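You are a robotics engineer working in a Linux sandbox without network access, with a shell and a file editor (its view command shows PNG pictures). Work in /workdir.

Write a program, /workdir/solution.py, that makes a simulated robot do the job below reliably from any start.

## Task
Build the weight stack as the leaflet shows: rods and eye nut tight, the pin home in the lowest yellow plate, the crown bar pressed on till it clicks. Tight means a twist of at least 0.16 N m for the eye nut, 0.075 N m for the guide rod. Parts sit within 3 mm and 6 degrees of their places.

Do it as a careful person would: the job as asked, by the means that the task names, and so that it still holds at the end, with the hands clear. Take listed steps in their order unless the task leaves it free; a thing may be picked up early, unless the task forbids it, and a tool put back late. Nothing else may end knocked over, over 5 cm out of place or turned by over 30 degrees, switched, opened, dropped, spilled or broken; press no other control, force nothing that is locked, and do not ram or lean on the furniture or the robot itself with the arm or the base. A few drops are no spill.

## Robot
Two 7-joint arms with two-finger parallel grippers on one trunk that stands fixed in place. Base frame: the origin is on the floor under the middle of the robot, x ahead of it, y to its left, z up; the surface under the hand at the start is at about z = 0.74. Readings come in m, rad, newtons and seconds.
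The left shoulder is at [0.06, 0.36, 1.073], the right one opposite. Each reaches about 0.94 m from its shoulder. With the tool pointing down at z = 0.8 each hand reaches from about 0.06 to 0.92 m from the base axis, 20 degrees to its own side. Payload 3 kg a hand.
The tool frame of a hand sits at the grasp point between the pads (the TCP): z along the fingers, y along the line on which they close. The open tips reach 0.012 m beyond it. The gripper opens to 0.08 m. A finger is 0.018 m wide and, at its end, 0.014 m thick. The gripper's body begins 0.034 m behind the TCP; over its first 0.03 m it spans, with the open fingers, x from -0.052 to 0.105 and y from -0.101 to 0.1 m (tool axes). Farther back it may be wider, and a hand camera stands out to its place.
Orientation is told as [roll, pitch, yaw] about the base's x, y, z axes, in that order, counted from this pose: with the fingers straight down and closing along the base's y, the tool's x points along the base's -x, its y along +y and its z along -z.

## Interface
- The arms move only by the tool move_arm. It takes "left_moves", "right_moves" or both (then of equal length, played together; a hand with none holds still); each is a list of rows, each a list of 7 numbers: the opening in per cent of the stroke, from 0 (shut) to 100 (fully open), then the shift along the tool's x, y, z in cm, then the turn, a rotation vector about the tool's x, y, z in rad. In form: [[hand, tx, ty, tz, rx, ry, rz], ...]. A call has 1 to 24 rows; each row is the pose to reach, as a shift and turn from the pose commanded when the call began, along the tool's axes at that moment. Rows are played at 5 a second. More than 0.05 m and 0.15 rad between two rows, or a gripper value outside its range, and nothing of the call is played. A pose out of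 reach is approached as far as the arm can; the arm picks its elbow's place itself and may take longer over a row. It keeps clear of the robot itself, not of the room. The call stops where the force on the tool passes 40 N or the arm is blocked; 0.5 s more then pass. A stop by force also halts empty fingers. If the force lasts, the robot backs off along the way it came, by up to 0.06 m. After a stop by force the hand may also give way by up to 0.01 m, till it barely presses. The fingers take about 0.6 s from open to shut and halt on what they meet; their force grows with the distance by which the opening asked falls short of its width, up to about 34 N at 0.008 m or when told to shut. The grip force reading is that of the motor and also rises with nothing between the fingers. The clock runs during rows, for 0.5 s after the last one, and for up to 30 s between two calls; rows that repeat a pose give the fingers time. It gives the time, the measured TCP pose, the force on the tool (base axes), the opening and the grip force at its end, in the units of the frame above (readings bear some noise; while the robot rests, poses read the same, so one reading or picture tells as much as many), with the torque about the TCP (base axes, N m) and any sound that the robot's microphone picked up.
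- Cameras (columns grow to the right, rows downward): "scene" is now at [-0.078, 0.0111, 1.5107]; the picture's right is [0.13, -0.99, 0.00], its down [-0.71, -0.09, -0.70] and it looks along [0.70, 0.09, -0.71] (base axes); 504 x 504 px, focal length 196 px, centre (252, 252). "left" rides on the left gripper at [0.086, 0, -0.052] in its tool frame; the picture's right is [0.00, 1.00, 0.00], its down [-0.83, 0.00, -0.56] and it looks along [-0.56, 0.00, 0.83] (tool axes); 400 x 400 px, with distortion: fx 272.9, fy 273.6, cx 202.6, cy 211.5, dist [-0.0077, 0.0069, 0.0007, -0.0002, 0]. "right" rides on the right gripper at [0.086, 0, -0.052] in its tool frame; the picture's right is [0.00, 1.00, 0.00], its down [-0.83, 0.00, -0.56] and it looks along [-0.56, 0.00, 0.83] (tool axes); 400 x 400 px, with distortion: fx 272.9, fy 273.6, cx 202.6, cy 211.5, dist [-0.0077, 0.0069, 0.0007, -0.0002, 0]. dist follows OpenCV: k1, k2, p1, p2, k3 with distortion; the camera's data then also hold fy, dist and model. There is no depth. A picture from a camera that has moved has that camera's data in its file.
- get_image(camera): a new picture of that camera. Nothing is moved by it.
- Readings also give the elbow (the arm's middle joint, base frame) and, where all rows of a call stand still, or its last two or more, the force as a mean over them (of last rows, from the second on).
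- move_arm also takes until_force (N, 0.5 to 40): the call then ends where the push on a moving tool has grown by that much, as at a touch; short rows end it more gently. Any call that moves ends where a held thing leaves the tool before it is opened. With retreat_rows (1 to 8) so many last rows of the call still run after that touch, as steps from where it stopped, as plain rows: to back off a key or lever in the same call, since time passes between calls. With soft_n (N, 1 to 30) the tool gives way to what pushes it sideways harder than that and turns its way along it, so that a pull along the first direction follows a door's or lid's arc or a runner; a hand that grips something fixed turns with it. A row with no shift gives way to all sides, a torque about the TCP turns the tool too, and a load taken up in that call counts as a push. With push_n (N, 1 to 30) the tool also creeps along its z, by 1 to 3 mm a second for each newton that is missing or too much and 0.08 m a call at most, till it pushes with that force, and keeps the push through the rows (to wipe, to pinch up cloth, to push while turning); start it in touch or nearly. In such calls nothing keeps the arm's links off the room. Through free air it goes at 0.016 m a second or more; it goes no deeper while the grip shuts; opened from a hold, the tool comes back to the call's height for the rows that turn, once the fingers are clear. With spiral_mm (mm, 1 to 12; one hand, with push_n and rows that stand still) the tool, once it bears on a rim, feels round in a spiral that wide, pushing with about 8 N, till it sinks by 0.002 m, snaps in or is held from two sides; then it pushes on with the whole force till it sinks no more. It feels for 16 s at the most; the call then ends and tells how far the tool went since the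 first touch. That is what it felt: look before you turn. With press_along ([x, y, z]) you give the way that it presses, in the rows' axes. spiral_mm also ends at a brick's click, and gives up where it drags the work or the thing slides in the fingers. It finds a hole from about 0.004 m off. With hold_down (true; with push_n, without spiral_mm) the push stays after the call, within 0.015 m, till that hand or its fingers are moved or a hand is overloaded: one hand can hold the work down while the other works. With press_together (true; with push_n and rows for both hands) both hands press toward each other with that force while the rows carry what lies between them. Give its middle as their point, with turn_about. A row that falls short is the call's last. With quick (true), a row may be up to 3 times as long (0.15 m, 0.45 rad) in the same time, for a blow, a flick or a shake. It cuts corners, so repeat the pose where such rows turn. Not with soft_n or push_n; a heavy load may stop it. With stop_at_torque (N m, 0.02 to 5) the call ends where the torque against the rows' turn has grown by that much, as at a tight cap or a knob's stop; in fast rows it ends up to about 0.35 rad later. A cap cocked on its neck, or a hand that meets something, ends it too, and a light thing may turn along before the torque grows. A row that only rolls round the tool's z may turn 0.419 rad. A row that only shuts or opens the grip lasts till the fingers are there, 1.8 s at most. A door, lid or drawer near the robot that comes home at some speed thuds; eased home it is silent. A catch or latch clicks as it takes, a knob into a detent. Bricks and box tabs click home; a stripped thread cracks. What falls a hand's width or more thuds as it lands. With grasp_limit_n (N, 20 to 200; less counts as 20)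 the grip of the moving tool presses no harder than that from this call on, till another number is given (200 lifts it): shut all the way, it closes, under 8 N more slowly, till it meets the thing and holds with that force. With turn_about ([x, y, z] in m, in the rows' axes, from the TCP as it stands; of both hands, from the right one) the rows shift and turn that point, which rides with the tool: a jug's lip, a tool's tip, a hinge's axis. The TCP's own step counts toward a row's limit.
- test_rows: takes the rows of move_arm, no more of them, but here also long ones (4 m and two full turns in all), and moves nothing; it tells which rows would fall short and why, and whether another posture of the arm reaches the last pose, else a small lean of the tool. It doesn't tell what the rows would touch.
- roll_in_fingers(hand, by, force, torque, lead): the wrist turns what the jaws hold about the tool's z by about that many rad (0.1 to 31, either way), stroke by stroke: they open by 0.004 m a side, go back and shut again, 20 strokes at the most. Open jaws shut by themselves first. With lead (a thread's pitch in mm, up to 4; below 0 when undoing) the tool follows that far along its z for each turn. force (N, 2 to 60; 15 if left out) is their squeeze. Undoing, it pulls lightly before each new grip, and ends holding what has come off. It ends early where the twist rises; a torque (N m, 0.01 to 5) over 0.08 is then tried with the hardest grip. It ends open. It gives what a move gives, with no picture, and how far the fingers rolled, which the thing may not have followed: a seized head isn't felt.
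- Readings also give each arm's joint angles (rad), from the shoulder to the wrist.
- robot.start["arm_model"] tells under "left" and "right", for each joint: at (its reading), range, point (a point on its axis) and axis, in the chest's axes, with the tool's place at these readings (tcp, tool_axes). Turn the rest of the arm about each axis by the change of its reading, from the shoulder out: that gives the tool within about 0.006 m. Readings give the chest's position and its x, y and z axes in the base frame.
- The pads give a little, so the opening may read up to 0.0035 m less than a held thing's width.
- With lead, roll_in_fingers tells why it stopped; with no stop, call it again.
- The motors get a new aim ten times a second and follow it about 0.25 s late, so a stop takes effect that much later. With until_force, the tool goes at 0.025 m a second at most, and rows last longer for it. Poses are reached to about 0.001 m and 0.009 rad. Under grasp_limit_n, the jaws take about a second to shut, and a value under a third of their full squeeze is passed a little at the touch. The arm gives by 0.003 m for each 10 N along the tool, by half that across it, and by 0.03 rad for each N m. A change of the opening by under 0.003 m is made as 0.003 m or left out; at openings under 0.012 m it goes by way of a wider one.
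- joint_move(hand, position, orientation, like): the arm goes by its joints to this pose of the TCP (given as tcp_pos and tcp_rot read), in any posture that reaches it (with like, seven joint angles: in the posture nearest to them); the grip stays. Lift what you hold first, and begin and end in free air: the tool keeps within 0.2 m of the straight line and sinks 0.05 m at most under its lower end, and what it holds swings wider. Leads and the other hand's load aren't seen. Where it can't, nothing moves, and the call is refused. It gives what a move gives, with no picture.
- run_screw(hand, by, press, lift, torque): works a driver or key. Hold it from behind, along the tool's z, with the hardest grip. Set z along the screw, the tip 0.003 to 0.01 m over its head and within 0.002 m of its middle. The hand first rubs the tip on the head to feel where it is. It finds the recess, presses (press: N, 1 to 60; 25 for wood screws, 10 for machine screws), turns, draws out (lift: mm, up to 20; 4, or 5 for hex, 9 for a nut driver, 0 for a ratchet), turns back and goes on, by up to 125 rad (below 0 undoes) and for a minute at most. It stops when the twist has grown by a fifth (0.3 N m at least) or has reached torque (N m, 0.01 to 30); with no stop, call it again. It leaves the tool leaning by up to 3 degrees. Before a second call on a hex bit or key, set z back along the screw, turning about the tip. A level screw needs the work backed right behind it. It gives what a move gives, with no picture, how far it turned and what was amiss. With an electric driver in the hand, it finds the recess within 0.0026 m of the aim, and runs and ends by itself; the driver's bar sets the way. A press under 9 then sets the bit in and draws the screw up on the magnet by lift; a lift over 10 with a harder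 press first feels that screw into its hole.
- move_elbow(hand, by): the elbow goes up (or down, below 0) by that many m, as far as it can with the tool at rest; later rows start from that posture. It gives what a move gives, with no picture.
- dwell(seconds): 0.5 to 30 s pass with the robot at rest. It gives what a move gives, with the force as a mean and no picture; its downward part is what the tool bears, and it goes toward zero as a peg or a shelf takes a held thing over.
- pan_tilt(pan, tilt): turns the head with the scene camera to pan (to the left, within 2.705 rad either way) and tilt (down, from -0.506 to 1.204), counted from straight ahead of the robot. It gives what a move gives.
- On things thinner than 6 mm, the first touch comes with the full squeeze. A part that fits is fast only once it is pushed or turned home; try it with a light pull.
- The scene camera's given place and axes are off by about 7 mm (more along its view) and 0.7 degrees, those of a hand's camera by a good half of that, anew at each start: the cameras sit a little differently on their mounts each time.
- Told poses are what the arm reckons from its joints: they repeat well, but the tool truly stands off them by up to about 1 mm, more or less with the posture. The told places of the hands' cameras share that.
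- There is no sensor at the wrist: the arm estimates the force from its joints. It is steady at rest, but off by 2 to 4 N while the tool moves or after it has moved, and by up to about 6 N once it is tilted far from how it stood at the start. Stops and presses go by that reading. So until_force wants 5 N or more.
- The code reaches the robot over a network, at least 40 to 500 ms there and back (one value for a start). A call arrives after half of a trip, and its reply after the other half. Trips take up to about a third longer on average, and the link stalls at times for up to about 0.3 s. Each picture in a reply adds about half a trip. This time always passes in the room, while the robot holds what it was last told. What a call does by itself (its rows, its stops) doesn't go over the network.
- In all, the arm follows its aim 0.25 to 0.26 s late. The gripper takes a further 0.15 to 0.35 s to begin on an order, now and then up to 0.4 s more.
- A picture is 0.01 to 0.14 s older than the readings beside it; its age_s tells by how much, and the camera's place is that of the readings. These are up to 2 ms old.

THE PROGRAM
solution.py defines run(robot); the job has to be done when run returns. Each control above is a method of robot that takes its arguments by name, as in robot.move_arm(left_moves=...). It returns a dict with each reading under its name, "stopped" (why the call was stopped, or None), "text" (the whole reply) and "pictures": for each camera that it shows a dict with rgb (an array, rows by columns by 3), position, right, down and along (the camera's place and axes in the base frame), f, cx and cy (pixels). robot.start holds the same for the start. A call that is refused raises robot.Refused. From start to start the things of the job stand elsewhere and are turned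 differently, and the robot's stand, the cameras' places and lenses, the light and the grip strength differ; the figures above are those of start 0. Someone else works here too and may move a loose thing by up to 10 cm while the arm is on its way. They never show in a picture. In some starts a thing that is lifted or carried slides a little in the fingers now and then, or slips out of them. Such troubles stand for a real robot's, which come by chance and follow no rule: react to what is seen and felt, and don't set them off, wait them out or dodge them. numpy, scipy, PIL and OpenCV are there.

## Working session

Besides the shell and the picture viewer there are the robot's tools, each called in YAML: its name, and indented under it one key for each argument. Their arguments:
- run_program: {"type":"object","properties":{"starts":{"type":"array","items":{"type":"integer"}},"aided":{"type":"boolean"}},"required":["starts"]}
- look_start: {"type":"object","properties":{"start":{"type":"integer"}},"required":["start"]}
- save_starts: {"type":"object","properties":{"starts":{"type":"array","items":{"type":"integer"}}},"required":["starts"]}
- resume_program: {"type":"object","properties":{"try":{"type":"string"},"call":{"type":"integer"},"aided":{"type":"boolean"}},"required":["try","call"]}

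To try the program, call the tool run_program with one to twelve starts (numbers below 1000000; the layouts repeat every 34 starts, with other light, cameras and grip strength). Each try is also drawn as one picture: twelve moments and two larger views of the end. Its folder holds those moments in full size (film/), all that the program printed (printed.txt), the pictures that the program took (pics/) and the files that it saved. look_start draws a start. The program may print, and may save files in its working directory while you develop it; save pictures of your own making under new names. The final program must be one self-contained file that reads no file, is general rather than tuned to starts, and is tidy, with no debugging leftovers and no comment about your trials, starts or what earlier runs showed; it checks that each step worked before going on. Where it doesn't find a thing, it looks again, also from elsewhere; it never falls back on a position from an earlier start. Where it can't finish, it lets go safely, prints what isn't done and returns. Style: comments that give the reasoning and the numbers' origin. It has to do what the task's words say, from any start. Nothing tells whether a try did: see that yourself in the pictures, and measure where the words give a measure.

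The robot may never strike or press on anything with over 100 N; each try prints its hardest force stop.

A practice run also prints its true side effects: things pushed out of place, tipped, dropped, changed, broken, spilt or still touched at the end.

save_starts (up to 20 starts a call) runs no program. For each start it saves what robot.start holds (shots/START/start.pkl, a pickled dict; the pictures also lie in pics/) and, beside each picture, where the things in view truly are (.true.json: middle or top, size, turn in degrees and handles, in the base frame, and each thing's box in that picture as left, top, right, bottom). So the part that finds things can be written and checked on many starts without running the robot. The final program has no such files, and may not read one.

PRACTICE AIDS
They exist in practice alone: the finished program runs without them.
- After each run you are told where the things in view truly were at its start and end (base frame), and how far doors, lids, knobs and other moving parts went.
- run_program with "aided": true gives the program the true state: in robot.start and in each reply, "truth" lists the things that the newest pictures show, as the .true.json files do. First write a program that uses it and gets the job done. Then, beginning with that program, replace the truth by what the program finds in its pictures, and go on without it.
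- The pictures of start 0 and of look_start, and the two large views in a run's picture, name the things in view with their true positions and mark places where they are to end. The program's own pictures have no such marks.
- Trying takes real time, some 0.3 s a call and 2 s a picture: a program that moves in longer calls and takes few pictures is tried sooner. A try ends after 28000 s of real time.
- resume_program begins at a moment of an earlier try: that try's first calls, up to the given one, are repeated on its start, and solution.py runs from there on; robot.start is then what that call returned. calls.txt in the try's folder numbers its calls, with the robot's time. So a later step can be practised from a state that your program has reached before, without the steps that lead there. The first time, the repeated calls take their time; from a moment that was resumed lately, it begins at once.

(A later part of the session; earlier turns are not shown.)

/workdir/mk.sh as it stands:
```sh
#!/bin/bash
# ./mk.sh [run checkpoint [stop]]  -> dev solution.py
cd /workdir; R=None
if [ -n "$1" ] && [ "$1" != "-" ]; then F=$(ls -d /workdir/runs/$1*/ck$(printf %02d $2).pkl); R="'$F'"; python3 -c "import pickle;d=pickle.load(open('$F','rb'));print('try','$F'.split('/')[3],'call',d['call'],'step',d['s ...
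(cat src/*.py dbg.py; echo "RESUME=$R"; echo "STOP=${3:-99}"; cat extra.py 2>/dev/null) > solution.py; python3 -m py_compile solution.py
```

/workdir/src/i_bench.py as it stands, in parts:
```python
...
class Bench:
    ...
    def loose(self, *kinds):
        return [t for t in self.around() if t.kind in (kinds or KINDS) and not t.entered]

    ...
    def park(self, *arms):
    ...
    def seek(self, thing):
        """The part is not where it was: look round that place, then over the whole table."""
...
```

```bash
cd /workdir; cat src/l_steps.py
```

```text
# ----------------------------------------------------------------------------------------------
# The leaflet's steps
# ----------------------------------------------------------------------------------------------
# The tool's yaw from the rods' line within which the hand's body sinks between the rods.
WINDOW = 0.87
# With the tool leaning back the wrist would be stretched straight. Rolled about the pin, it stays bent.
PIN_ROLL = 0.35


def pin_pose(arm, goal, out):
    """The tool's pose with the held pin so far out of its place."""
    return goal @ shift(x=-out) @ turn(x=PIN_ROLL * arm.sign) @ inv(arm.held)


class Builder(Fitting):
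    """Each step has two halves: entering the part, and driving it home. The second can be repeated."""

    free_strokes = 0  # half turns that the nut can still make before it may seat

    def rods_yaw(self, arm):
        """The tool's yaw along the rods' line, the camera on the arm's own side: the wrist's range lies about that."""
        return wrap(yaw_of(self.base.T) + arm.sign * np.pi / 2, np.pi) - arm.sign * np.pi / 2

    def enter_rod(self, arm, goal):
        foot = apply(goal, -(ROD_LENGTH - 0.011) * EZ)  # the mouth of the hole

        def upright(height):
            """The tool's pose with the rod upright and its end so high over the mouth."""
            P = arm.aim @ arm.held
            return frame(foot + (ROD_LENGTH + height) * EZ, EZ, P[:3, 0]) @ inv(arm.held)

        self.travel(arm, *[pose(foot + 0.025 * EZ - R @ apply(arm.held, -ROD_LENGTH * EZ), R)
                           for R in (rot(a * EZ) @ DOWN for a in (0, 0.5, -0.5))])
        arm.way_out = arm.aim
        arm.check_hold()
        self.regard(arm, [arm.look()])
        arm.settle(upright(0.01), MM)
        self.line_up(arm, [self.base] + self.built("rod"), foot, foot + 0.04 * EZ, 0.22, (1.0, 0.8))
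        # Pictures tell the height of the rod's end least well, so that is felt on the plate beside the hole.
        tip = apply(arm.held, -ROD_LENGTH * EZ)
        rim = self.poke(arm, pose(0.011 * unit((self.base.p - foot) * (1, 1, 0))) @ upright(0.008), tip)
        LOG("rim", (rim - 0.008) * 1000)
        self.find_thread(arm, upright(0.011 - rim), tip, 0.003)
        room = arm.q[6] - arm.chain.low[6] if arm is self.left else arm.chain.high[6] - arm.q[6]
        self.start_thread(arm, min(2.6, room - 0.2))
        rod = arm.thing
        arm.release(0.035)
        rod.T = shift(z=0.007) @ goal

    def tighten_rod(self, arm, rod, goal):
        """The rod may have swung in the hand, so it is taken anew with the tool along it."""
        yaw = yaw_of(arm.T) - np.pi if norm(arm.T[:3, 3] - rod.p) < 0.05 else 0
        self.grasp(arm, rod, tool_pose(rod.p - 0.024 * EZ, yaw), 0.035, 0.06 * EZ)
        arm.thing, rod.T = None, goal
        # 0.13 N m leaves a margin over the task's 0.075. The thread takes six turns, a call about three.
        if not any(arm.roll(31, 0.13) for _ in range(4)):
            raise Trouble("the rod does not come tight")
        arm.jaws(0.035)
        arm.leave()
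        self.follow_base()  # each new grip tugs at the rod's top, and that can walk the base plate along

    def thread(self, arm, goal, entry, depth):
        """Set the held part over the rods, `entry` above its place. Returns the tool's pose `depth` lower."""
        thing, rods = arm.thing, self.built("rod")
        spins = np.arange(16) * np.pi / 8 if thing.part is BUFFER else (0, np.pi)
        places = [shift(z=entry) @ goal @ turn(z=a) for a in spins]
        bare, tops = Space(arm, self.around(), arm.opening + 0.014), [Thing("rod", ROD_TOP, t.T) for t in rods]

        def beside(P):
            """Poses of the tool over the rods and to either side, as far as the arm reaches them."""
            poses = (shift(z=z) @ P @ inv(arm.held) @ shift(y=y) for z in (0.055, 0.04)
                     for y in (0.05, -0.05, 0.04, -0.04, 0.06, -0.06, 0.075, -0.075, 0.02, -0.02, 0))
            return (T for T in poses if arm.chain.postures(T))

        def shown(T):
            """How many edges of the rods' tops the camera sees from T, past the fingers and the part."""
            return sum(len(visible_edges(t.part, t.T, first.moved(T), [s.moved(T) for s in arm.load])) for t in tops)

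        def sinks(P):
            return bare.hand(shift(z=-depth) @ P @ inv(arm.held)) >= -0.003

        self.park(self.other(arm))
        # The camera goes to the arm's own side, which leaves the other side to the other hand.
        for P in sorted(places, key=lambda P: -arm.sign * (P @ inv(arm.held))[1, 0]):
            if sinks(P) and self.reach(arm, itertools.islice(beside(P), 2)) is not None:
                break
        else:
            raise Trouble(f"no way to bring the {thing.kind} over the rods")
        arm.play([arm.aim])
        arm.check_hold()
        first, views, hidden = arm.look(), [], []
        self.regard(arm, [first])
        # Two pictures well apart tell the rods' tops in all three directions.
        pairs = [pair for pair in itertools.combinations([(T, shown(T)) for T in beside(P)], 2) if apart(pair[0][0], pair[1][0]) > 0.055]
        if not sinks(P) or not pairs:
            raise Trouble(f"the {thing.kind} has swung too far in the hand")
        pair = max(pairs, key=lambda pair: (pair[0][1] + 10) * (pair[1][1] + 10))
        LOG("sides", [((inv(P @ inv(arm.held)) @ T)[:3, 3].round(3).tolist(), n) for T, n in pair])
        for T in sorted((T for T, _ in pair), key=lambda T: apart(T, arm.aim)):
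            arm.go(T, 0.03, hold=2)
            views.append(arm.look())
            hidden += [s.moved(arm.T) for s in arm.load]
        arm.check_hold()
        self.anchor(views, tops, np.append(goal[:2, 3], rods[0].p[2]), hidden)
        self.regard(arm, views[1:])
        G = P @ inv(arm.held)
        arm.go(shift(z=0.02) @ G, 0.02, hold=0)
        arm.way_out = arm.aim
        arm.settle(G, point=apply(arm.held, -0.131 * EZ * (thing.part is HEAD)))
        return shift(z=-depth) @ G

    def enter_on_rods(self, arm, goal):
        """A plate or buffer goes from 10 mm over the rods' tops to well down their shafts."""
        self.sink(arm, self.thread(arm, goal, self.built("rod")[0].p[2] + 0.010 - goal[2, 3], 0.041))
        arm.thing.entered = True

    def enter_head(self, arm, goal):
        # The stem's end, 131 mm down, enters the stack before the plate meets the rods.
        self.sink(arm, self.thread(arm, goal, 0.127, 0.067))
        arm.thing.entered = True

    def let_slide(self, arm, thing, goal):
        """A rubber buffer is left to slide down its rod; if it has stuck, it is led down."""
        if not arm.thing:
            return self.hand_down(arm, thing, goal)
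        arm.release(0.04)
        thing.T = goal
        arm.leave(shift(z=0.07) @ arm.aim)

    def hand_down(self, arm, thing, goal):
        """The hand from above cannot follow a plate down the rods, so the other takes it by its end."""
        helper, reach = self.other(arm), 0.058
        if thing.part is BUFFER:
            helper, reach = self.left if goal[1, 3] > self.base.p[1] else self.right, 0.008
        if arm.thing:
            thing.T = arm.T @ arm.held
        else:
            self.park(self.other(helper))
        outward, helper.grip = goal[:3, 0] * np.sign(goal[1, 0]) * helper.sign, 0.05
        space = Space(helper, self.around(thing) + [self.other(helper).bare()], helper.grip)
        for lean in (0.26, 0.17, 0.08):
            G = frame(thing.p + reach * outward + 0.004 * EZ, -np.cos(lean) * outward - np.sin(lean) * EZ, EZ)
            if space.hand(G) >= -0.003 and self.reach(helper, [pose(0.07 * outward) @ G]) is not None:
                break
        else:
            raise Trouble(f"the {helper.side} hand cannot get at the {thing.kind}")
        helper.way_out = helper.aim
        helper.go(G, 0.015)
        helper.jaws(KINDS["buffer"].squeeze * (thing.part is BUFFER))
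        LOG("helper grip", helper.opening, helper.squeeze, helper.force)
        if arm.thing:
            arm.release(0.05)
            arm.leave(shift(z=0.08) @ arm.aim)
        # Down to 3 mm over its place, or as far as the table lets the hand go.
        space, q, drop = Space(helper, self.around(thing), 0.05), helper.q, 0
        while drop < thing.p[2] - goal[2, 3] - 0.0045:
            q = helper.chain.inverse(shift(z=-drop - 0.003) @ G, q)
            if q is None or space.clearance(q) < -0.002:
                break
            drop += 0.003
        helper.way_out, thing.T = None, goal
        try:
            helper.feel(shift(z=-drop) @ helper.aim, 14)
            LOG("lowered", helper.T[2, 3] - 0.004 - goal[2, 3], helper.force)
        finally:
            helper.jaws(0.05)
            helper.by(0.07 * outward + 0.02 * EZ, hold=1)
        return helper.look()

    def slide_pin(self, arm, goal):
        """Slide the held pin in as far as the hand's body allows. True if that is all the way; else it is let go."""
        pin, space = arm.thing, Space(arm, self.around(), 0.034)
        outs = np.arange(0, 0.025, MM)
        out = next((d for d in outs if space.hand(pin_pose(arm, goal, d)) >= -0.002), outs[-1])
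        LOG("slide pin", out)
        self.sink(arm, pin_pose(arm, goal, max(out, 0.003)), goal[:3, 0])
        pin.entered = True
        if out > MM:
            arm.release(0.034)
            # Its knob droops by the play in the hole, much less once the tip has reached the far wall.
            pin.T = goal @ shift(x=0.011) @ turn(y=-np.interp(out, (0.012, 0.018), (0.04, 0.13))) @ shift(x=-0.011 - out)
        return out <= MM

    def enter_pin(self, arm, goal):
        self.park(self.other(arm))
        self.travel(arm, pin_pose(arm, goal, 0.065), pin_pose(arm, goal, 0.08))
        arm.way_out = arm.aim
        arm.check_hold()
        arm.settle(pin_pose(arm, goal, 0.05), MM)
        hole = apply(goal, 0.011 * EX)
        self.line_up(arm, self.built("red", "yellow", "green"), hole, apply(goal, -0.012 * EX), 0.22, (1.1, 0.9))
        arm.settle(pin_pose(arm, goal, 0.042), point=apply(arm.held, PIN_TIP * EX))
        self.slide_pin(arm, goal)

    def push_pin(self, arm, pin, goal):
        """Taken anew and leaning back by 32 degrees, the hand can follow the knob right up to the plate."""
        way = goal[:3, 0]

        def short(T):
            return (goal[:3, 3] - T[:3, 3]) @ way

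        for _ in range(4):
            if not arm.thing:
                axis = pin.T[:3, 0]
                pin.T = frame(pin.p, EZ - axis[2] * axis, axis) @ turn(x=PIN_ROLL * arm.sign)
                G = pin.T @ tool_pose((-0.015, 0, 0.005), 0, -0.55 + max(0, axis[2] - 0.07))
                self.grasp(arm, pin, G, 0.034, 0.02 * EZ - 0.05 * way)
                arm.settle(pin_pose(arm, goal, short(pin.T)))
            if not self.slide_pin(arm, goal):
                continue
            for force in (8, 14, 20):
                arm.feel(pose(way * (short(arm.aim @ arm.held) + 0.012)) @ arm.aim, force, 0.002)
                LOG("pin push", ((arm.T @ arm.held)[:3, 3] - goal[:3, 3]) * 1000, arm.force)
                if force > 8 and short(arm.T @ arm.held) < 0.002:
                    break
            arm.release(0.034)
            # If the hand got farther than it should, the knob sat too far back in it, and what
            # stopped the push may have been the hand itself. Then the knob is taken once more.
            sure, pin.T = short(pin.T) > -0.003, goal
            if sure:
                arm.leave()
                return
        raise Trouble("the hand cannot follow the pin home")

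    def enter_nut(self, arm, goal):
        """The thread takes six turns: begun at this angle, the ring comes home inside the window."""
        nut, mouth, rods = arm.thing, goal[:3, 3] + 0.012 * EZ, self.rods_yaw(arm)

        def upright(height, yaw):
            P = frame(goal[:3, 3] + height * EZ, EZ, (tool_pose(mouth, rods + yaw) @ arm.held)[:3, 0])
            return P @ inv(arm.held)

        self.park(self.other(arm))
        self.travel(arm, *[upright(height, arm.sign * np.pi / 2) for height in (0.06, 0.075, 0.09)])
        arm.way_out = arm.aim
        arm.check_hold()
        arm.settle(upright(0.018, arm.sign * np.pi / 2), MM)
        found = self.line_up(arm, self.built("head", "rod"), mouth, mouth, 0.25, (1.25, 1.05), NUT_COLLAR)
        if arm.held[2, 2] > -np.cos(0.13):
            raise Trouble("the nut hangs askew in the hand")
        # On the stud's top the nut is 11 mm above its place.
        self.find_thread(arm, upright(0.014, 0.25), apply(arm.held, -COLLAR * EZ), 0.003)
        self.start_thread(arm, 0.25 + WINDOW)
        nut.T, self.free_strokes = flat(*apply(found, goal[:3, 3]), rods - WINDOW), 11

    def tighten_nut(self, arm, nut, goal):
        """Half a turn at a time, since the jaws can only hold the ring by its flat sides.

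        Over the rods the hand's body lets the pads reach just the ring's top. That runs the nut down,
        but the final twist wants the deeper grip that the window between the rods allows.
        """
        rods, top, stud = self.rods_yaw(arm), self.built("rod")[0].p[2], np.append(nut.p[:2], goal[2, 3])

        def hand(yaw, depth):
            return tool_pose((*stud[:2], top - depth), rods + yaw)

        def swing(start, end, depth, step):
            arm.play([hand(a, depth) for a in np.linspace(start, end, int(abs(end - start) / step) + 2)])

        def hand_yaw():
            return wrap(yaw_of(arm.T) - np.pi - rods)

        def take_ring(yaw, depth):
            arm.way_out = hand(yaw, 0.005)
            arm.jaws(0.016)
            swing(hand_yaw(), yaw, 0.017, 0.4)
            if not arm.feel(hand(yaw, depth), 8, 0.004):
                raise Trouble("the fingers came down on the nut's ring")
            arm.jaws(0)
            LOG("ring", yaw, arm.opening, arm.force, (arm.T[:3, 3] - goal[:3, 3]) * 1000, arm.q[6])
            if not 0.004 < arm.opening < 0.012:
                raise Trouble("the fingers missed the nut's ring")

        if not arm.thing:
            self.park(*self.arms)
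            arm.jaws(0.016)
            self.travel(arm, hand(0, 0.005), hand(0.2, 0.005))
        arm.thing, tight = None, 0
        for _ in range(22):
            yaw = (yaw_of(nut.T) - rods + WINDOW - 0.2) % np.pi - WINDOW + 0.2
            inside = yaw < WINDOW + 0.05
            if not tight:
                take_ring(yaw, 0.040 if inside and not self.free_strokes else 0.0315)
            if self.free_strokes:
                self.free_strokes -= 1
                swing(yaw, -WINDOW, 0.0315, 0.25)
            else:
                # 0.22 N m leaves a margin over the task's 0.16. The pads wind up, so it is asked for twice.
                by = 0.2 if tight else min(1.5, yaw + WINDOW if inside else yaw - WINDOW)
                tight = tight + 1 if arm.roll(by, 0.22) else 0
                LOG("roll", yaw, by, hand_yaw(), tight, arm.opening, arm.T[2, 3] - top)
            nut.T = flat(*stud, rods + hand_yaw())
            if tight == 2:
                arm.jaws(0.016)
                arm.leave(shift(z=0.07) @ arm.aim)
                return
        raise Trouble("the nut does not come tight")

    def enter_crown(self, arm, goal):
        self.left.clicked = self.right.clicked = False
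        # It rests on the spigots' catches 2 mm above its place.
        self.sink(arm, self.thread(arm, goal, 0.015, 0.011))
        arm.thing.entered = True

    def press_crown(self, arm, crown, goal):
        if not arm.thing:
            self.grasp(arm, crown, tool_pose(crown.p + 0.004 * EZ, self.rods_yaw(arm)), 0.05, 0.05 * EZ)
        for force in (8, 15, 22, 28, 34, 34):
            clicked = self.left.clicked or self.right.clicked  # one more push after the click makes sure of both rods
            # The arm gives by half a millimetre for each newton.
            arm.feel(shift(z=goal[2, 3] - 0.022 - (arm.aim @ arm.held)[2, 3]) @ arm.aim, force, 0.0015)
            LOG("crown push", ((arm.T @ arm.held)[:3, 3] - goal[:3, 3]) * 1000, arm.force)
            if clicked:
                break
        else:
            raise Trouble("the crown bar does not click")
        arm.release(0.05)
        crown.T = goal
        arm.leave(shift(z=0.05) @ arm.aim)

    def lose(self, thing):
        thing.lost, thing.entered = thing.p, False
        if thing.part in (ROD, HEAD):  # it may have dropped back into its fixture
            thing.T = thing.resting

    def clear_hands(self):
        """Get the hands out of tight places, letting go of what is in its hole or is not held well."""
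        def let_go(arm):
            thing = arm.thing
            if thing and not thing.entered and thing is not self.other(arm).thing:
                thing.T, arm.thing = arm.T @ arm.held, None
                self.lose(thing)
            arm.release(min(STROKE, arm.opening + 0.012))

        for arm in self.arms:
            arm.play([arm.aim])
            if not arm.thing and arm.squeeze > 2 or arm.thing and (arm.thing.entered or not arm.holds()):
                let_go(arm)
        if self.left.thing and self.left.thing is self.right.thing:
            let_go(self.right if self.left.holds_upright() else self.left)
        for arm in sorted(self.arms, key=lambda arm: arm.thing is not None):
            if not arm.leave(until_force=15):
                let_go(arm)
                arm.leave()

    def recover(self, kind=None, thing=None, place=HERE, thorough=False):
        """After trouble: empty the hands, and find again what they have lost or, if it goes on, everything."""
        self.clear_hands()
        goal = self.base.T @ place
        # What slipped over its place may well have gone in.
        if thing and thing.lost is not None and norm((thing.lost - goal[:3, 3])[:2]) < 0.03:
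            thing.lost, thing.entered, thing.T = None, True, goal
        for arm in self.arms:
            if arm.thing and not (arm.thing.kind == kind and arm.thing.part in (ROD, HEAD) and arm.holds_upright()):
                self.put_aside(arm)
        self.park(*self.arms)
        for lost in [t for t in self.things if t.lost is not None]:
            self.seek(lost)
        if thorough and not any(arm.thing for arm in self.arms):
            for standing in [t for t in self.loose() if t.standing]:
                self.seek(standing)
            self.resurvey()
        for fallen in self.lying():
            if fallen.kind != kind and fallen.askew and norm(fallen.p - self.base.p) < 0.2 and fallen in self.things:
                self.shift_part(fallen)

    def step(self, kind, place, enter, drive, thing=None):
        """Build in a part of this kind, or go on with the given one."""
        troubled = thing is not None
        for attempt in range(12):
            try:
                if troubled:
                    self.recover(kind, thing, place, attempt % 4 == 3)
                if self.drifted or troubled:
                    self.drifted = False
                    self.follow_base()
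                goal = self.base.T @ place
                if troubled and thing and thing.entered:
                    if self.sits(thing, goal) and drive in (self.hand_down, self.let_slide):
                        break
                    if not thing.entered:
                        self.lose(thing)
                        self.seek(thing)
                if thing and thing.entered:
                    arm = self.free_arms(goal[:3, 3])[0]
                else:
                    arm = self.fetch(kind, goal)
                    thing = arm.thing
                    if thing.part in (ROD, HEAD, NUT) and not arm.holds_upright():
                        arm = self.pass_over(arm)
                    enter(arm, goal)
                view = drive(arm, thing, goal)
                if self.sits(thing, self.base.T @ place, view):
                    break
                thing.entered = True
                raise Trouble("it is not seen at its place")
            except Trouble as trouble:
                LOG("TROUBLE", kind, trouble)
                print(f"{kind}: {trouble}; trying again")
                troubled = True
        else:
            raise Hopeless(f"the {kind} could not be put in its place")
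        thing.built = True

    def keep_pin_home(self):
        """Nothing holds the pin in its hole, so it is looked at again in each later picture of the stack."""
        goal = self.base.T @ PIN_PLACE
        for pin in self.built("pin"):
            pin.built = False
            try:
                pin.built = self.sits(pin, goal, self.latest)
            except Trouble as trouble:
                print(f"looking at the pin: {trouble}")
            if not pin.built:
                print("the pin is not seen home any more")
                pin.entered = True
                self.step("pin", PIN_PLACE, self.enter_pin, self.push_pin, pin)

    def plan(self):
        steps = [("rod", T, self.enter_rod, self.tighten_rod) for T in ROD_PLACES]
        steps += [("buffer", T, self.enter_on_rods, self.let_slide) for T in LOW_BUFFERS]
        steps += [(colour, T, self.enter_on_rods, self.hand_down) for colour, T in zip(COLOURS, PLATE_PLACES)]
        steps += [("head", HEAD_PLACE, self.enter_head, self.hand_down), ("pin", PIN_PLACE, self.enter_pin, self.push_pin),
                  ("nut", NUT_PLACE, self.enter_nut, self.tighten_nut)]
        steps += [("buffer", T, self.enter_on_rods, self.let_slide) for T in HIGH_BUFFERS]
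        return steps + [("crown", CROWN_PLACE, self.enter_crown, self.press_crown)]

    def prepare(self):
        for troubled in range(6):
            try:
                if troubled:
                    self.recover()
                return self.clear_site()
            except Trouble as trouble:
                LOG("TROUBLE", trouble)
                print(f"clearing the site: {trouble}; trying again")

    def rack_rod(self, arm):
        """Put an upright rod back into the free hole of its holder."""
        holes = [self.all("holder")[0].T @ T for T in RACKED]
        hole = max(holes, key=lambda T: min((norm(t.p - T[:3, 3]) for t in self.loose("rod")), default=0))
        if norm(hole[:3, 3] - arm.thing.resting[:3, 3]) < 0.01:  # measured from nearer
            hole = arm.thing.resting
        G = frame(hole[:3, 3], EZ, (arm.aim @ arm.held)[:3, 0]) @ inv(arm.held)
        arm.way_out = self.travel(arm, shift(z=0.07) @ G)
        self.sink(arm, shift(z=0.002) @ G)
        arm.release(0.035)
        arm.leave()

    def wind_up(self):
        """Leave nothing in the hands, and the hands clear of everything."""
        for _ in range(3):
            try:
                self.clear_hands()
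                for arm in (arm for arm in self.arms if arm.thing):
                    self.rack_rod(arm) if arm.thing.part is ROD and arm.holds_upright() else self.put_aside(arm)
                return self.park(*self.arms)
            except Trouble as trouble:
                print(f"clearing the hands: {trouble}")


def run(robot):
    builder = Builder(robot)
    try:
        builder.survey()
        builder.prepare()
        for step in builder.plan():
            builder.step(*step)
            builder.keep_pin_home()
    except Exception as reason:  # whatever has gone wrong, the hands are to be emptied
        print(f"Giving up: {reason}.")
    builder.wind_up()
    undone = [f"{n} x {k.name}" for k in KINDS.values() if (n := k.count - len(builder.built(k.name)))]
    print("Not built in: " + ", ".join(undone) if undone else "The weight stack is built.")
```

```bash
cd /workdir; grep -h RESULT tmp/tw/*_2.txt | head -40; ls -la --time-style=full-iso tmp/tw/*_2.txt | awk '{print $7,$9}' | sort | tail -8; cat dbg.py; ./mk.sh 040_start61 20
```

```text
RESULT 37_11 seed 2: OK cpu 54 {'calls': 773, 'looks': 181, 'rows': 6944, 'rolled': 3.101592653589793}
RESULT 37_14 seed 2: OK cpu 54 {'calls': 810, 'looks': 194, 'rows': 7256, 'rolled': 3.101592653589793}
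RESULT 37_15 seed 2: FAIL step 14 Hopeless('no head can be reached') cpu 25 {'calls': 455, 'looks': 114, 'rows': 4138}
RESULT 37_16 seed 2: OK cpu 38 {'calls': 773, 'looks': 179, 'rows': 6758, 'rolled': 3.101592653589793}
RESULT 37_18 seed 2: FAIL step 14 Hopeless('no head can be reached') cpu 39 {'calls': 556, 'looks': 151, 'rows': 5274}
RESULT 37_19 seed 2: OK cpu 42 {'calls': 729, 'looks': 167, 'rows': 6476, 'rolled': 3.101592653589793}
RESULT 37_20 seed 2: OK cpu 30 {'calls': 717, 'looks': 166, 'rows': 6112, 'rolled': 3.1015926535897935}
RESULT 37_23 seed 2: FAIL step 1 Hopeless('the rod could not be put in its place') cpu 34 {'calls': 169, 'looks': 51, 'rows': 1386}
RESULT 37_25 seed 2: OK cpu 50 {'calls': 871, 'looks': 217, 'rows': 7852, 'rolled': 3.101592653589793}
RESULT 37_26 seed 2: OK cpu 44 {'calls': 827, 'looks': 196, 'rows': 7193, 'rolled': 3.101592653589792}
RESULT 37_27 seed 2: OK cpu 34 {'calls': 677, 'looks': 147, 'rows': 5901, 'rolled': 3.1015926535897935}
RESULT 37_28 seed 2: FAIL step 10 Hopeless('no yellow can be reached') cpu 36 {'calls': 491, 'looks': 139, 'rows': 4700}
RESULT 38_0 seed 2: FAIL step 14 Hopeless('no head can be reached') cpu 28 {'calls': 556, 'looks': 150, 'rows': 5051}
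RESULT 38_10 seed 2: FAIL step 14 Hopeless('no head can be reached') cpu 43 {'calls': 588, 'looks': 163, 'rows': 5483}
RESULT 38_13 seed 2: OK cpu 62 {'calls': 886, 'looks': 225, 'rows': 8006, 'rolled': 3.101592653589793}
RESULT 38_22 seed 2: OK cpu 47 {'calls': 730, 'looks': 166, 'rows': 6512, 'rolled': 3.1015926535897935}
RESULT 38_2 seed 2: FAIL step 1 Hopeless('no rod can be reached') cpu 14 {'calls': 121, 'looks': 37, 'rows': 1203}
RESULT 38_31 seed 2: OK cpu 62 {'calls': 891, 'looks': 233, 'rows': 8042, 'rolled': 3.101592653589793}
RESULT 38_4 seed 2: OK cpu 35 {'calls': 741, 'looks': 171, 'rows': 6389, 'rolled': 3.1015926535897935}
RESULT 38_6 seed 2: FAIL step 14 Hopeless('no head can be reached') cpu 33 {'calls': 490, 'looks': 125, 'rows': 4498}
RESULT 38_7 seed 2: OK cpu 25 {'calls': 648, 'looks': 137, 'rows': 5517, 'rolled': 3.101592653589793}
RESULT 38_8 seed 2: FAIL step 14 Hopeless('no head can be reached') cpu 25 {'calls': 456, 'looks': 113, 'rows': 4145}
RESULT 39_12 seed 2: OK cpu 75 {'calls': 961, 'looks': 241, 'rows': 8942, 'rolled': 3.101592653589793}
RESULT 39_17 seed 2: OK cpu 36 {'calls': 715, 'looks': 164, 'rows': 6287, 'rolled': 3.101592653589793}
RESULT 39_1 seed 2: OK cpu 47 {'calls': 798, 'looks': 182, 'rows': 7171, 'rolled': 3.1015926535897935}
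RESULT 39_24 seed 2: OK cpu 67 {'calls': 865, 'looks': 212, 'rows': 7729, 'rolled': 3.101592653589793}
RESULT 39_29 seed 2: FAIL step 14 Hopeless('no head can be reached') cpu 38 {'calls': 606, 'looks': 161, 'rows': 5643}
RESULT 39_32 seed 2: FAIL step 1 Hopeless('no rod can be reached') cpu 15 {'calls': 154, 'looks': 53, 'rows': 1472}
RESULT 39_33 seed 2: FAIL step 14 Hopeless('no head can be reached') cpu 29 {'calls': 564, 'looks': 153, 'rows': 5214}
RESULT 39_3 seed 2: OK cpu 33 {'calls': 774, 'looks': 182, 'rows': 6540, 'rolled': 3.101592653589793}
RESULT 39_5 seed 2: OK cpu 33 {'calls': 741, 'looks': 170, 'rows': 6474, 'rolled': 3.101592653589793}
RESULT 39_9 seed 2: OK cpu 50 {'calls': 844, 'looks': 211, 'rows': 7445, 'rolled': 3.101592653589793}
18:16:21.952909975 tmp/tw/39_12_2.txt
18:16:59.868911360 tmp/tw/39_17_2.txt
18:18:10.724913950 tmp/tw/39_24_2.txt
18:18:50.520656308 tmp/tw/39_29_2.txt
18:19:05.996758556 tmp/tw/39_32_2.txt
18:19:35.652917054 tmp/tw/39_33_2.txt
19:04:11.545014856 tmp/tw/38_30_2.txt
19:04:13.377014923 tmp/tw/38_21_2.txt

import pickle, time, traceback, glob, os
np.set_printoptions(precision=4,suppress=True,linewidth=250)
class Counting:
    def __init__(s,r): s.r=r; s.n=0; s.t=0; s.last_move=0; s.start=r.start; s.Refused=r.Refused; s.truth=None
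    def __getattr__(s,k):
        f=getattr(s.r,k)
        def g(**kw):
            s.n+=1; out=f(**kw); s.t=out.get('t',s.t)
            if k!='get_image': s.last_move=s.n
            t=out['text']
            if out.get('stopped') or k=='roll_in_fingers' or any(w in t for w in('out of reach','leant','blocked','heard','went since')):
                ex=[l for l in t.split('\n') if not l.startswith(('left_','right_','chest','head','t:')) and 'joints allow' not in l]
                LOG('   !!',k,' | '.join(ex).replace("the force on the tool changed by as much as was asked; the commanded pose now lies on the row's line, as far along as the tool got",'touch')[:330])
            if 'passed its limit' in t and RESUME: raise KeyError('force stop')
            return out
        return g
ROBOT=None; LOGF=None
def LOG(*a):
    global LOGF
    if ROBOT is None: return print(*a)
    if LOGF is None: LOGF=open('log.txt','a')
    f=lambda x: np.array2string(np.asarray(x),precision=4 if np.abs(x).max()<.3 else 3 if np.abs(x).max()<1.5 else 1,suppress_small=True) if isinstance(x,np.ndarray) and x.size else f'{x:.4g}' if isinstance(x,float) else str(x)
    LOGF.write(f'[{ROBOT.n} {ROBOT.t:.0f}s v{NV[0]-1}] '+' '.join(map(f,a))+'\n'); LOGF.flush()
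NV=[0]
_look=Arm.look
def _dlook(s):
    v=_look(s); d={k:x for k,x in v.__dict__.items() if k in('told','cam','tool','opening','f','c','dist','size','wood')}
    d|={'side':s.side,'T':s.T,'rgb':v.rgb,'classes':None,'held':s.held if s.thing else None,'kind':s.thing and s.thing.kind}
    pickle.dump(d,open(f'v{NV[0]:03d}.pkl','wb')); NV[0]+=1; return v
Arm.look=_dlook
PARTS=dict(base=BASE,head=HEAD,stand=STAND,holder=HOLDER,rod=ROD)|{k:v.part for k,v in KINDS.items()}
def dump_things(things): return [(t.kind,t.T,t.built,[(s.T,s.half,s.round) for s in t.part.solids] if t.kind in('clutter','wall') else None) for t in things]
def load_things(L):
    out=[]
    for k,T,b,so in L:
        t=Thing(k,Clutter([Solid(*x) for x in so]) if so else PARTS[k],T); t.built=t.entered=b; out.append(t)
    return out
def checkpoint(b,k):
    for a in b.arms: a.play([a.aim])
    d=dict(step=k,call=ROBOT.n,things=dump_things(b.things),kit=b.kit,start=START,arms=[dict(fix=a.fix,bias=a.bias,wood=a.wood,grip=a.grip,aim=a.aim) for a in b.arms])
    pickle.dump(d,open(f'ck{k+2:02d}.pkl','wb')); LOG('=== checkpoint',k+2,'call',ROBOT.n,'cpu %.0f'%time.process_time(),'q3',b.left.q[2],b.right.q[2])
def restore(robot,path):
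    global START
    d=pickle.load(open(path,'rb')); START=d['start']; now=robot.start
    robot.start=dict(START)|{k:v for k,v in now.items() if k!='arm_model'}
    b=Builder(robot); robot.n=d['call']
    b.things=load_things(d['things']); b.base=b.all('base')[0]; b.kit=d['kit']
    for a,x in zip(b.arms,d['arms']): a.__dict__.update(x); a.read(now)
    return b,d['step']
def run(robot):
    global ROBOT,START
    ROBOT=Counting(robot)
    try:
        if RESUME: b,k0=restore(ROBOT,RESUME)
        else:
            START={k:v for k,v in robot.start.items() if k not in('pictures','truth')}
            b=Builder(ROBOT); b.survey(); k0=-1
            LOG('found',[(t.kind,*map(float,t.p[:2].round(3))) for t in b.things],'missing',[k.name for k in KINDS.values() if len(b.all(k.name))<k.count],'bias',b.left.bias*1000)
            checkpoint(b,-1)
        if 'exp' in globals():
            for a in b.arms: a.aim=a.T; a.grip=a.opening
            k0=exp(b)
        if k0<0: b.prepare(); k0=0; checkpoint(b,0)
        for k,s in enumerate(b.plan()):
            if k>=k0 and k<STOP: LOG('--- step',k,s[0]); b.step(*s); b.keep_pin_home(); checkpoint(b,k+1)
        b.wind_up(); print('done',ROBOT.n,'calls',ROBOT.t,'s')
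    except Exception as e:
        LOG(traceback.format_exc()); print('FAILED',repr(e)[:200])
        if isinstance(e,Hopeless): b.wind_up()
try 040_start61 call 1052 step 18
```

resume_program:
  try: "040_start61"
  call: 1052

```text
start 61: the program ran to its end; ended at 2419 s after 64 calls; force stops 0; side effects: none; picture: runs/041_start61/film.png
truly, at the start (base frame, m): red stack plate middle [0.599, 0.205, 0.746], turned 8.0 degrees; red stack plate middle [0.583, -0.16, 0.746], turned -7.0 degrees; red stack plate middle [0.569, 0.508, 0.746], turned -110.0 degrees; red stack plate middle [0.727, -0.132, 0.746], turned -96.0 degrees; yellow stack plate middle [0.424, -0.033, 0.746], turned -178.0 degrees; yellow stack plate middle [0.797, 0.546, 0.746], turned -83.0 degrees; yellow stack plate middle [0.435, -0.287, 0.746], turned -155.0 degrees; green stack plate middle [0.466, 0.301, 0.746], turned 148.0 degrees; green stack plate middle [0.587, -0.224, 0.746], turned -2.0 degrees; green stack plate middle [0.751, 0.252, 0.746], turned -56.0 degrees; head plate middle [0.745, -0.295, 0.82], turned -90.0 degrees; selector pin middle [0.805, 0.093, 0.751], turned -72.0 degrees; rubber buffer middle [0.792, -0.123, 0.747], turned 55.0 degrees; rubber buffer middle [0.864, 0.323, 0.747], turned 39.0 degrees; rubber buffer middle [0.498, 0.105, 0.747], turned 106.0 degrees; rubber buffer middle [0.656, -0.289, 0.747], turned 17.0 degrees
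truly, at the end (base frame, m): red stack plate middle [0.61, 0.06, 0.778], turned -90.0 degrees; red stack plate middle [0.609, 0.06, 0.79], turned -90.0 degrees; red stack plate middle [0.61, 0.061, 0.802], turned 90.0 degrees; red stack plate middle [0.61, 0.061, 0.814], turned 90.0 degrees; yellow stack plate middle [0.61, 0.061, 0.826], turned -90.0 degrees; yellow stack plate middle [0.61, 0.061, 0.85], turned 90.0 degrees; yellow stack plate middle [0.61, 0.061, 0.838], turned 90.0 degrees; green stack plate middle [0.61, 0.061, 0.874], turned -90.0 degrees; green stack plate middle [0.609, 0.061, 0.886], turned 90.0 degrees; green stack plate middle [0.61, 0.06, 0.862], turned -90.0 degrees; head plate middle [0.61, 0.061, 0.842], turned -90.0 degrees; selector pin middle [0.601, 0.061, 0.825], turned -90.0 degrees; rubber buffer middle [0.61, 0.105, 0.765], turned 123.0 degrees; rubber buffer middle [0.61, 0.105, 0.913], turned -12.0 degrees; rubber buffer middle [0.61, 0.015, 0.765], turned 22.0 degrees; rubber buffer middle [0.61, 0.015, 0.913], turned 60.0 degrees
done 1116 calls 2418.6 s
```

```bash
cd /workdir; grep -n "checkpoint 20" runs/040_start61/log.txt; sed -n '/checkpoint 20/,$p' runs/040_start61/log.txt | grep -v "fallen?" | cut -c1-200 | head -50; cat extra.py 2>/dev/null
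```

```text
320:[1052 2314s v155] === checkpoint 20 call 1052 cpu 53 q3 0.084 0.208
[1052 2314s v155] === checkpoint 20 call 1052 cpu 53 q3 0.084 0.208
[1052 2314s v155] --- step 18 buffer
[1056 2324s v156] confirm buffer 0.8871 [ 0.458 -0.019  0.   ]
[1056 2324s v156]    last 0.8984 68
[1064 2336s v156]    !! move_arm heard: thud | stopped in row 9 (left hand): the held thing left the tool; the commanded pose is now the measured one
[1064 2336s v156] TROUBLE buffer left arm: stopped in row 9 (left hand): the held thing left the tool; the commanded pose is now the measured one
[1074 2355s v159] found buffer 0.9059 [0.744 0.082 0.754] [-0.004 -0.999  0.037]
[1080 2372s v161] follow base 0.849 [-0.0801 -0.0511  0.    ] -0.003169 2
[1114 2414s v177] found crown 0.841 [0.412 0.075 0.746] [0. 0. 1.]
[1114 2414s v177] found buffer 0.6632 [0.279 0.422 0.758] [ 0.007 -0.97   0.244]
[1160 2484s v196] found crown 0.9232 [0.412 0.075 0.746] [0. 0. 1.]
[1160 2484s v196] found buffer 0.9023 [0.744 0.082 0.754] [ 0.003 -1.     0.025]
[1177 2512s v204] swing home left [-0.354 -0.042  0.318 -0.003  0.236  0.028 -0.208]
[1178 2513s v204]    swung [ 0.0066 -0.0021 -0.007   0.0004 -0.007   0.0012  0.0049] [-0.0003 -0.0002  0.0005]
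[1195 2532s v212] found crown 0.8847 [0.412 0.075 0.746] [0. 0. 1.]
[1195 2532s v212] found buffer 0.5738 [0.744 0.082 0.754] [0.046 0.797 0.602]
[1195 2532s v212] Traceback (most recent call last):
  File "solution.py", line 3032, in run
    if k>=k0 and k<STOP: LOG('--- step',k,s[0]); b.step(*s); b.keep_pin_home(); checkpoint(b,k+1)
                                                 ~~~~~~^^^^
  File "solution.py", line 2879, in step
    arm = self.fetch(kind, goal)
  File "solution.py", line 2276, in fetch
    raise Hopeless(f"no {kind} can be " + ("reached" if self.loose(kind) else "found"))
<run_path>.Hopeless: no buffer can be reached
```

```bash
cd /workdir; cat > extra.py <<'E'
def exp(b):
    b.park(*b.arms)
    for t in b.loose('buffer'):
        t.lost=np.array([.70,.08,.75]); b.seek(t)
    return 18
E
./mk.sh 040_start61 20; rm extra.py
```

```text
try 040_start61 call 1052 step 18
```

resume_program:
  try: "040_start61"
  call: 1080

```text
start 61: the program ran to its end; ended at 2489 s after 70 calls; force stops 0; side effects: none; picture: runs/042_start61/film.png
truly, at the start (base frame, m): red stack plate middle [0.599, 0.205, 0.746], turned 8.0 degrees; red stack plate middle [0.583, -0.16, 0.746], turned -7.0 degrees; red stack plate middle [0.569, 0.508, 0.746], turned -110.0 degrees; red stack plate middle [0.727, -0.132, 0.746], turned -96.0 degrees; yellow stack plate middle [0.424, -0.033, 0.746], turned -178.0 degrees; yellow stack plate middle [0.797, 0.546, 0.746], turned -83.0 degrees; yellow stack plate middle [0.435, -0.287, 0.746], turned -155.0 degrees; green stack plate middle [0.466, 0.301, 0.746], turned 148.0 degrees; green stack plate middle [0.587, -0.224, 0.746], turned -2.0 degrees; green stack plate middle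 [0.751, 0.252, 0.746], turned -56.0 degrees; head plate middle [0.745, -0.295, 0.82], turned -90.0 degrees; selector pin middle [0.805, 0.093, 0.751], turned -72.0 degrees; rubber buffer middle [0.792, -0.123, 0.747], turned 55.0 degrees; rubber buffer middle [0.864, 0.323, 0.747], turned 39.0 degrees; rubber buffer middle [0.498, 0.105, 0.747], turned 106.0 degrees; rubber buffer middle [0.656, -0.289, 0.747], turned 17.0 degrees
truly, at the end (base frame, m): red stack plate middle [0.61, 0.06, 0.778], turned -90.0 degrees; red stack plate middle [0.609, 0.06, 0.79], turned -90.0 degrees; red stack plate middle [0.61, 0.061, 0.802], turned 90.0 degrees; red stack plate middle [0.61, 0.061, 0.814], turned 90.0 degrees; yellow stack plate middle [0.61, 0.061, 0.826], turned -90.0 degrees; yellow stack plate middle [0.61, 0.061, 0.85], turned 90.0 degrees; yellow stack plate middle [0.61, 0.061, 0.838], turned 90.0 degrees; green stack plate middle [0.61, 0.061, 0.874], turned -90.0 degrees; green stack plate middle [0.609, 0.061, 0.886], turned 90.0 degrees; green stack plate middle [0.61, 0.06, 0.862], turned -90.0 degrees; head plate middle [0.61, 0.061, 0.842], turned -90.0 degrees; selector pin middle [0.601, 0.061, 0.825], turned -90.0 degrees; rubber buffer middle [0.61, 0.105, 0.765], turned 123.0 degrees; rubber buffer middle [0.61, 0.105, 0.913], turned -112.0 degrees; rubber buffer middle [0.61, 0.015, 0.765], turned 22.0 degrees; rubber buffer middle [0.61, 0.015, 0.913], turned 60.0 degrees
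done 1122 calls 2488.5 s
```

```bash
cd /workdir; grep -v "fallen?" runs/042_start61/log.txt | cut -c1-200 | head -30; grep -h RESULT $(find tmp/tw -name '*_2.txt' -newer tmp/tw.log -o -name '*_2.txt' -mmin -40) | cut -c1-90
```

```text
[1060 2389s v2] found buffer 0.9774 [0.794 0.207 0.747] [0. 0. 1.]
[1060 2389s v2] --- step 18 buffer
[1063 2396s v3] confirm buffer 0.9194 [-0.929  0.27   0.   ]
[1063 2396s v3]    last 0.9323 68
[1068 2405s v3]    !! move_arm stopped in row 2 (left hand): the held thing left the tool; the commanded pose is now the measured one
[1068 2405s v3] jaws stopped left 0.0259 1 [-2.5 -1.4  2.5]
[1074 2414s v4] regard buffer 0.8158 44 [-0.655 -0.381 -0.024] [-0.0038 -0.0402 -0.0001] [0.316 0.091 0.267] [0.0069 0.0082 0.01  ] 0.8158
[1074 2414s v4] sides [([0.002, 0.075, -0.055], 119), ([0.002, -0.075, -0.055], 148)]
[1078 2418s v6] anchor 0.8258 264 [0.13  0.165 0.598] [ 0.0008  0.0004 -0.0006] [0.0563 0.0591 0.1309]
[1078 2418s v6] regard buffer 0.7974 44 [-0.441  0.272  0.373] [ 0.     -0.0012 -0.    ] [0.321 0.091 0.275] [0.0069 0.0083 0.01  ] 0.7974
[1081 2424s v6]    !! move_arm stopped in row 8 (left hand): touch
[1081 2424s v6] caught buffer [0.0001 0.0001 0.0256] [-0.9 -2.2  0.6]
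[1082 2430s v6]    !! move_arm the left tool went since the first touch: [0.0003, -0.0011, -0.036] | stopped in row 2 (left hand): it sank and bears again, or is held from two sides; the commanded pos
[1087 2437s v7] anchor 0.8639 191 [ 0.39  -0.374 -0.357] [ 0.0008  0.0006 -0.002 ] [0.1879 0.1635 0.1421]
[1087 2437s v7] locate buffer 1 21 [ 0.129 -0.17   0.486] [-0.0017 -0.0026 -0.    ] [0.242 0.325 0.314] 1
[1087 2437s v7] anchor 0.8639 191 [ 0.0518 -0.0441 -0.0486] [ 0.0005  0.0006 -0.    ] [0.1091 0.1145 0.1483]
[1087 2437s v7] locate pin 1 26 [ 0.5  1.  -1.5] [-0.     -0.0179 -0.0127] [0.33  0.354 0.501] 1
[1089 2439s v7] === checkpoint 21 call 1089 cpu 2 q3 0.401 -0.15
[1089 2439s v7] --- step 19 crown
[1092 2444s v8] confirm crown 0.9783 [ 0.919 -0.287  0.   ]
[1092 2444s v8]    last 0.9783 138
[1100 2458s v9] regard crown 0.9231 117 [-0.117 -0.343 -0.195] [-0.001  -0.0029 -0.0005] [0.0489 0.0453 0.0604] [0.0067 0.0012 0.0006] 0.9231
[1100 2458s v9] sides [([0.0, -0.06, -0.055], 148), ([0.0, 0.075, -0.055], 148)]
[1104 2461s v11] anchor 0.8552 297 [0.172 0.199 0.405] [-0.0003  0.0014 -0.0022] [0.0459 0.0443 0.112 ]
[1104 2461s v11] regard crown 0.9052 116 [-0.124 -0.256  0.511] [-0.0069  0.0018 -0.0027] [0.0504 0.0468 0.06  ] [0.007  0.0012 0.0007] 0.9052
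[1111 2472s v11]    !! move_arm stopped in row 6 (left hand): touch
[1111 2472s v11] crown push [-0.031 -1.097  0.844] [-0.6 -0.6  2.2]
[1112 2474s v11]    !! move_arm heard: snap | stopped in row 8 (left hand): touch
[1112 2474s v11] crown push [-0.031 -0.415 -0.356] [-0.4 -1.6 -0.4]
[1113 2477s v11]    !! move_arm stopped in row 10 (left hand): touch
RESULT 39_5 seed 2: OK cpu 26 {'calls': 759, 'looks': 170, 'rows': 6815, 'rolled': 3.10159
RESULT 38_2 seed 2: OK cpu 45 {'calls': 870, 'looks': 206, 'rows': 8066, 'rolled': 3.10159
RESULT 39_3 seed 2: OK cpu 30 {'calls': 904, 'looks': 220, 'rows': 8134, 'rolled': 3.10159
RESULT 37_23 seed 2: FAIL step 1 Hopeless('the rod could not be put in its place') cpu 27 
RESULT 39_17 seed 2: OK cpu 32 {'calls': 813, 'looks': 189, 'rows': 7573, 'rolled': 3.1015
RESULT 38_13 seed 2: OK cpu 75 {'calls': 900, 'looks': 232, 'rows': 8343, 'rolled': 3.1015
RESULT 37_11 seed 2: OK cpu 58 {'calls': 812, 'looks': 189, 'rows': 7453, 'rolled': 3.1015
RESULT 39_33 seed 2: OK cpu 36 {'calls': 980, 'looks': 251, 'rows': 9237, 'rolled': 3.1015
RESULT 37_20 seed 2: OK cpu 31 {'calls': 735, 'looks': 166, 'rows': 6462, 'rolled': 3.1015
RESULT 39_29 seed 2: OK cpu 31 {'calls': 826, 'looks': 188, 'rows': 7551, 'rolled': 3.1015
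RESULT 38_4 seed 2: OK cpu 35 {'calls': 756, 'looks': 171, 'rows': 6734, 'rolled': 3.10159
RESULT 38_6 seed 2: OK cpu 45 {'calls': 757, 'looks': 170, 'rows': 6901, 'rolled': 3.10159
RESULT 37_14 seed 2: OK cpu 59 {'calls': 831, 'looks': 194, 'rows': 7669, 'rolled': 3.1015
RESULT 37_27 seed 2: OK cpu 25 {'calls': 686, 'looks': 149, 'rows': 6212, 'rolled': 3.1015
RESULT 38_10 seed 2: OK cpu 54 {'calls': 858, 'looks': 208, 'rows': 7991, 'rolled': 3.1015
RESULT 38_30 seed 2: OK cpu 60 {'calls': 945, 'looks': 230, 'rows': 8821, 'rolled': 3.1015
RESULT 39_24 seed 2: OK cpu 44 {'calls': 884, 'looks': 211, 'rows': 8363, 'rolled': 3.1015
RESULT 38_7 seed 2: OK cpu 25 {'calls': 665, 'looks': 137, 'rows': 5779, 'rolled': 3.10159
RESULT 38_0 seed 2: FAIL step 14 Hopeless('no head can be reached') cpu 29 {'calls': 571, 
RESULT 39_32 seed 2: FAIL step 1 Hopeless('no rod can be reached') cpu 11 {'calls': 160, '
RESULT 39_9 seed 2: OK cpu 37 {'calls': 865, 'looks': 211, 'rows': 7826, 'rolled': 3.10159
RESULT 39_1 seed 2: OK cpu 34 {'calls': 793, 'looks': 179, 'rows': 7200, 'rolled': 3.10159
RESULT 37_26 seed 2: OK cpu 34 {'calls': 866, 'looks': 205, 'rows': 7906, 'rolled': 3.1015
RESULT 38_8 seed 2: OK cpu 36 {'calls': 731, 'looks': 161, 'rows': 6663, 'rolled': 3.10159
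RESULT 37_15 seed 2: OK cpu 33 {'calls': 700, 'looks': 157, 'rows': 6289, 'rolled': 3.1015
RESULT 37_25 seed 2: OK cpu 41 {'calls': 914, 'looks': 225, 'rows': 8460, 'rolled': 3.1015
RESULT 37_28 seed 2: OK cpu 27 {'calls': 719, 'looks': 154, 'rows': 6441, 'rolled': 3.1015
RESULT 38_22 seed 2: OK cpu 48 {'calls': 751, 'looks': 166, 'rows': 6877, 'rolled': 3.1015
RESULT 39_12 seed 2: OK cpu 34 {'calls': 762, 'looks': 176, 'rows': 6747, 'rolled': 3.1015
RESULT 37_16 seed 2: FAIL step 14 Hopeless('no head can be reached') cpu 35 {'calls': 613,
RESULT 38_31 seed 2: OK cpu 67 {'calls': 891, 'looks': 227, 'rows': 8303, 'rolled': 3.1015
RESULT 37_19 seed 2: OK cpu 30 {'calls': 723, 'looks': 161, 'rows': 6497, 'rolled': 3.1015
RESULT 37_18 seed 2: OK cpu 49 {'calls': 875, 'looks': 204, 'rows': 8435, 'rolled': 3.1015
RESULT 38_21 seed 2: OK cpu 51 {'calls': 882, 'looks': 213, 'rows': 8110, 'rolled': 3.1015
```

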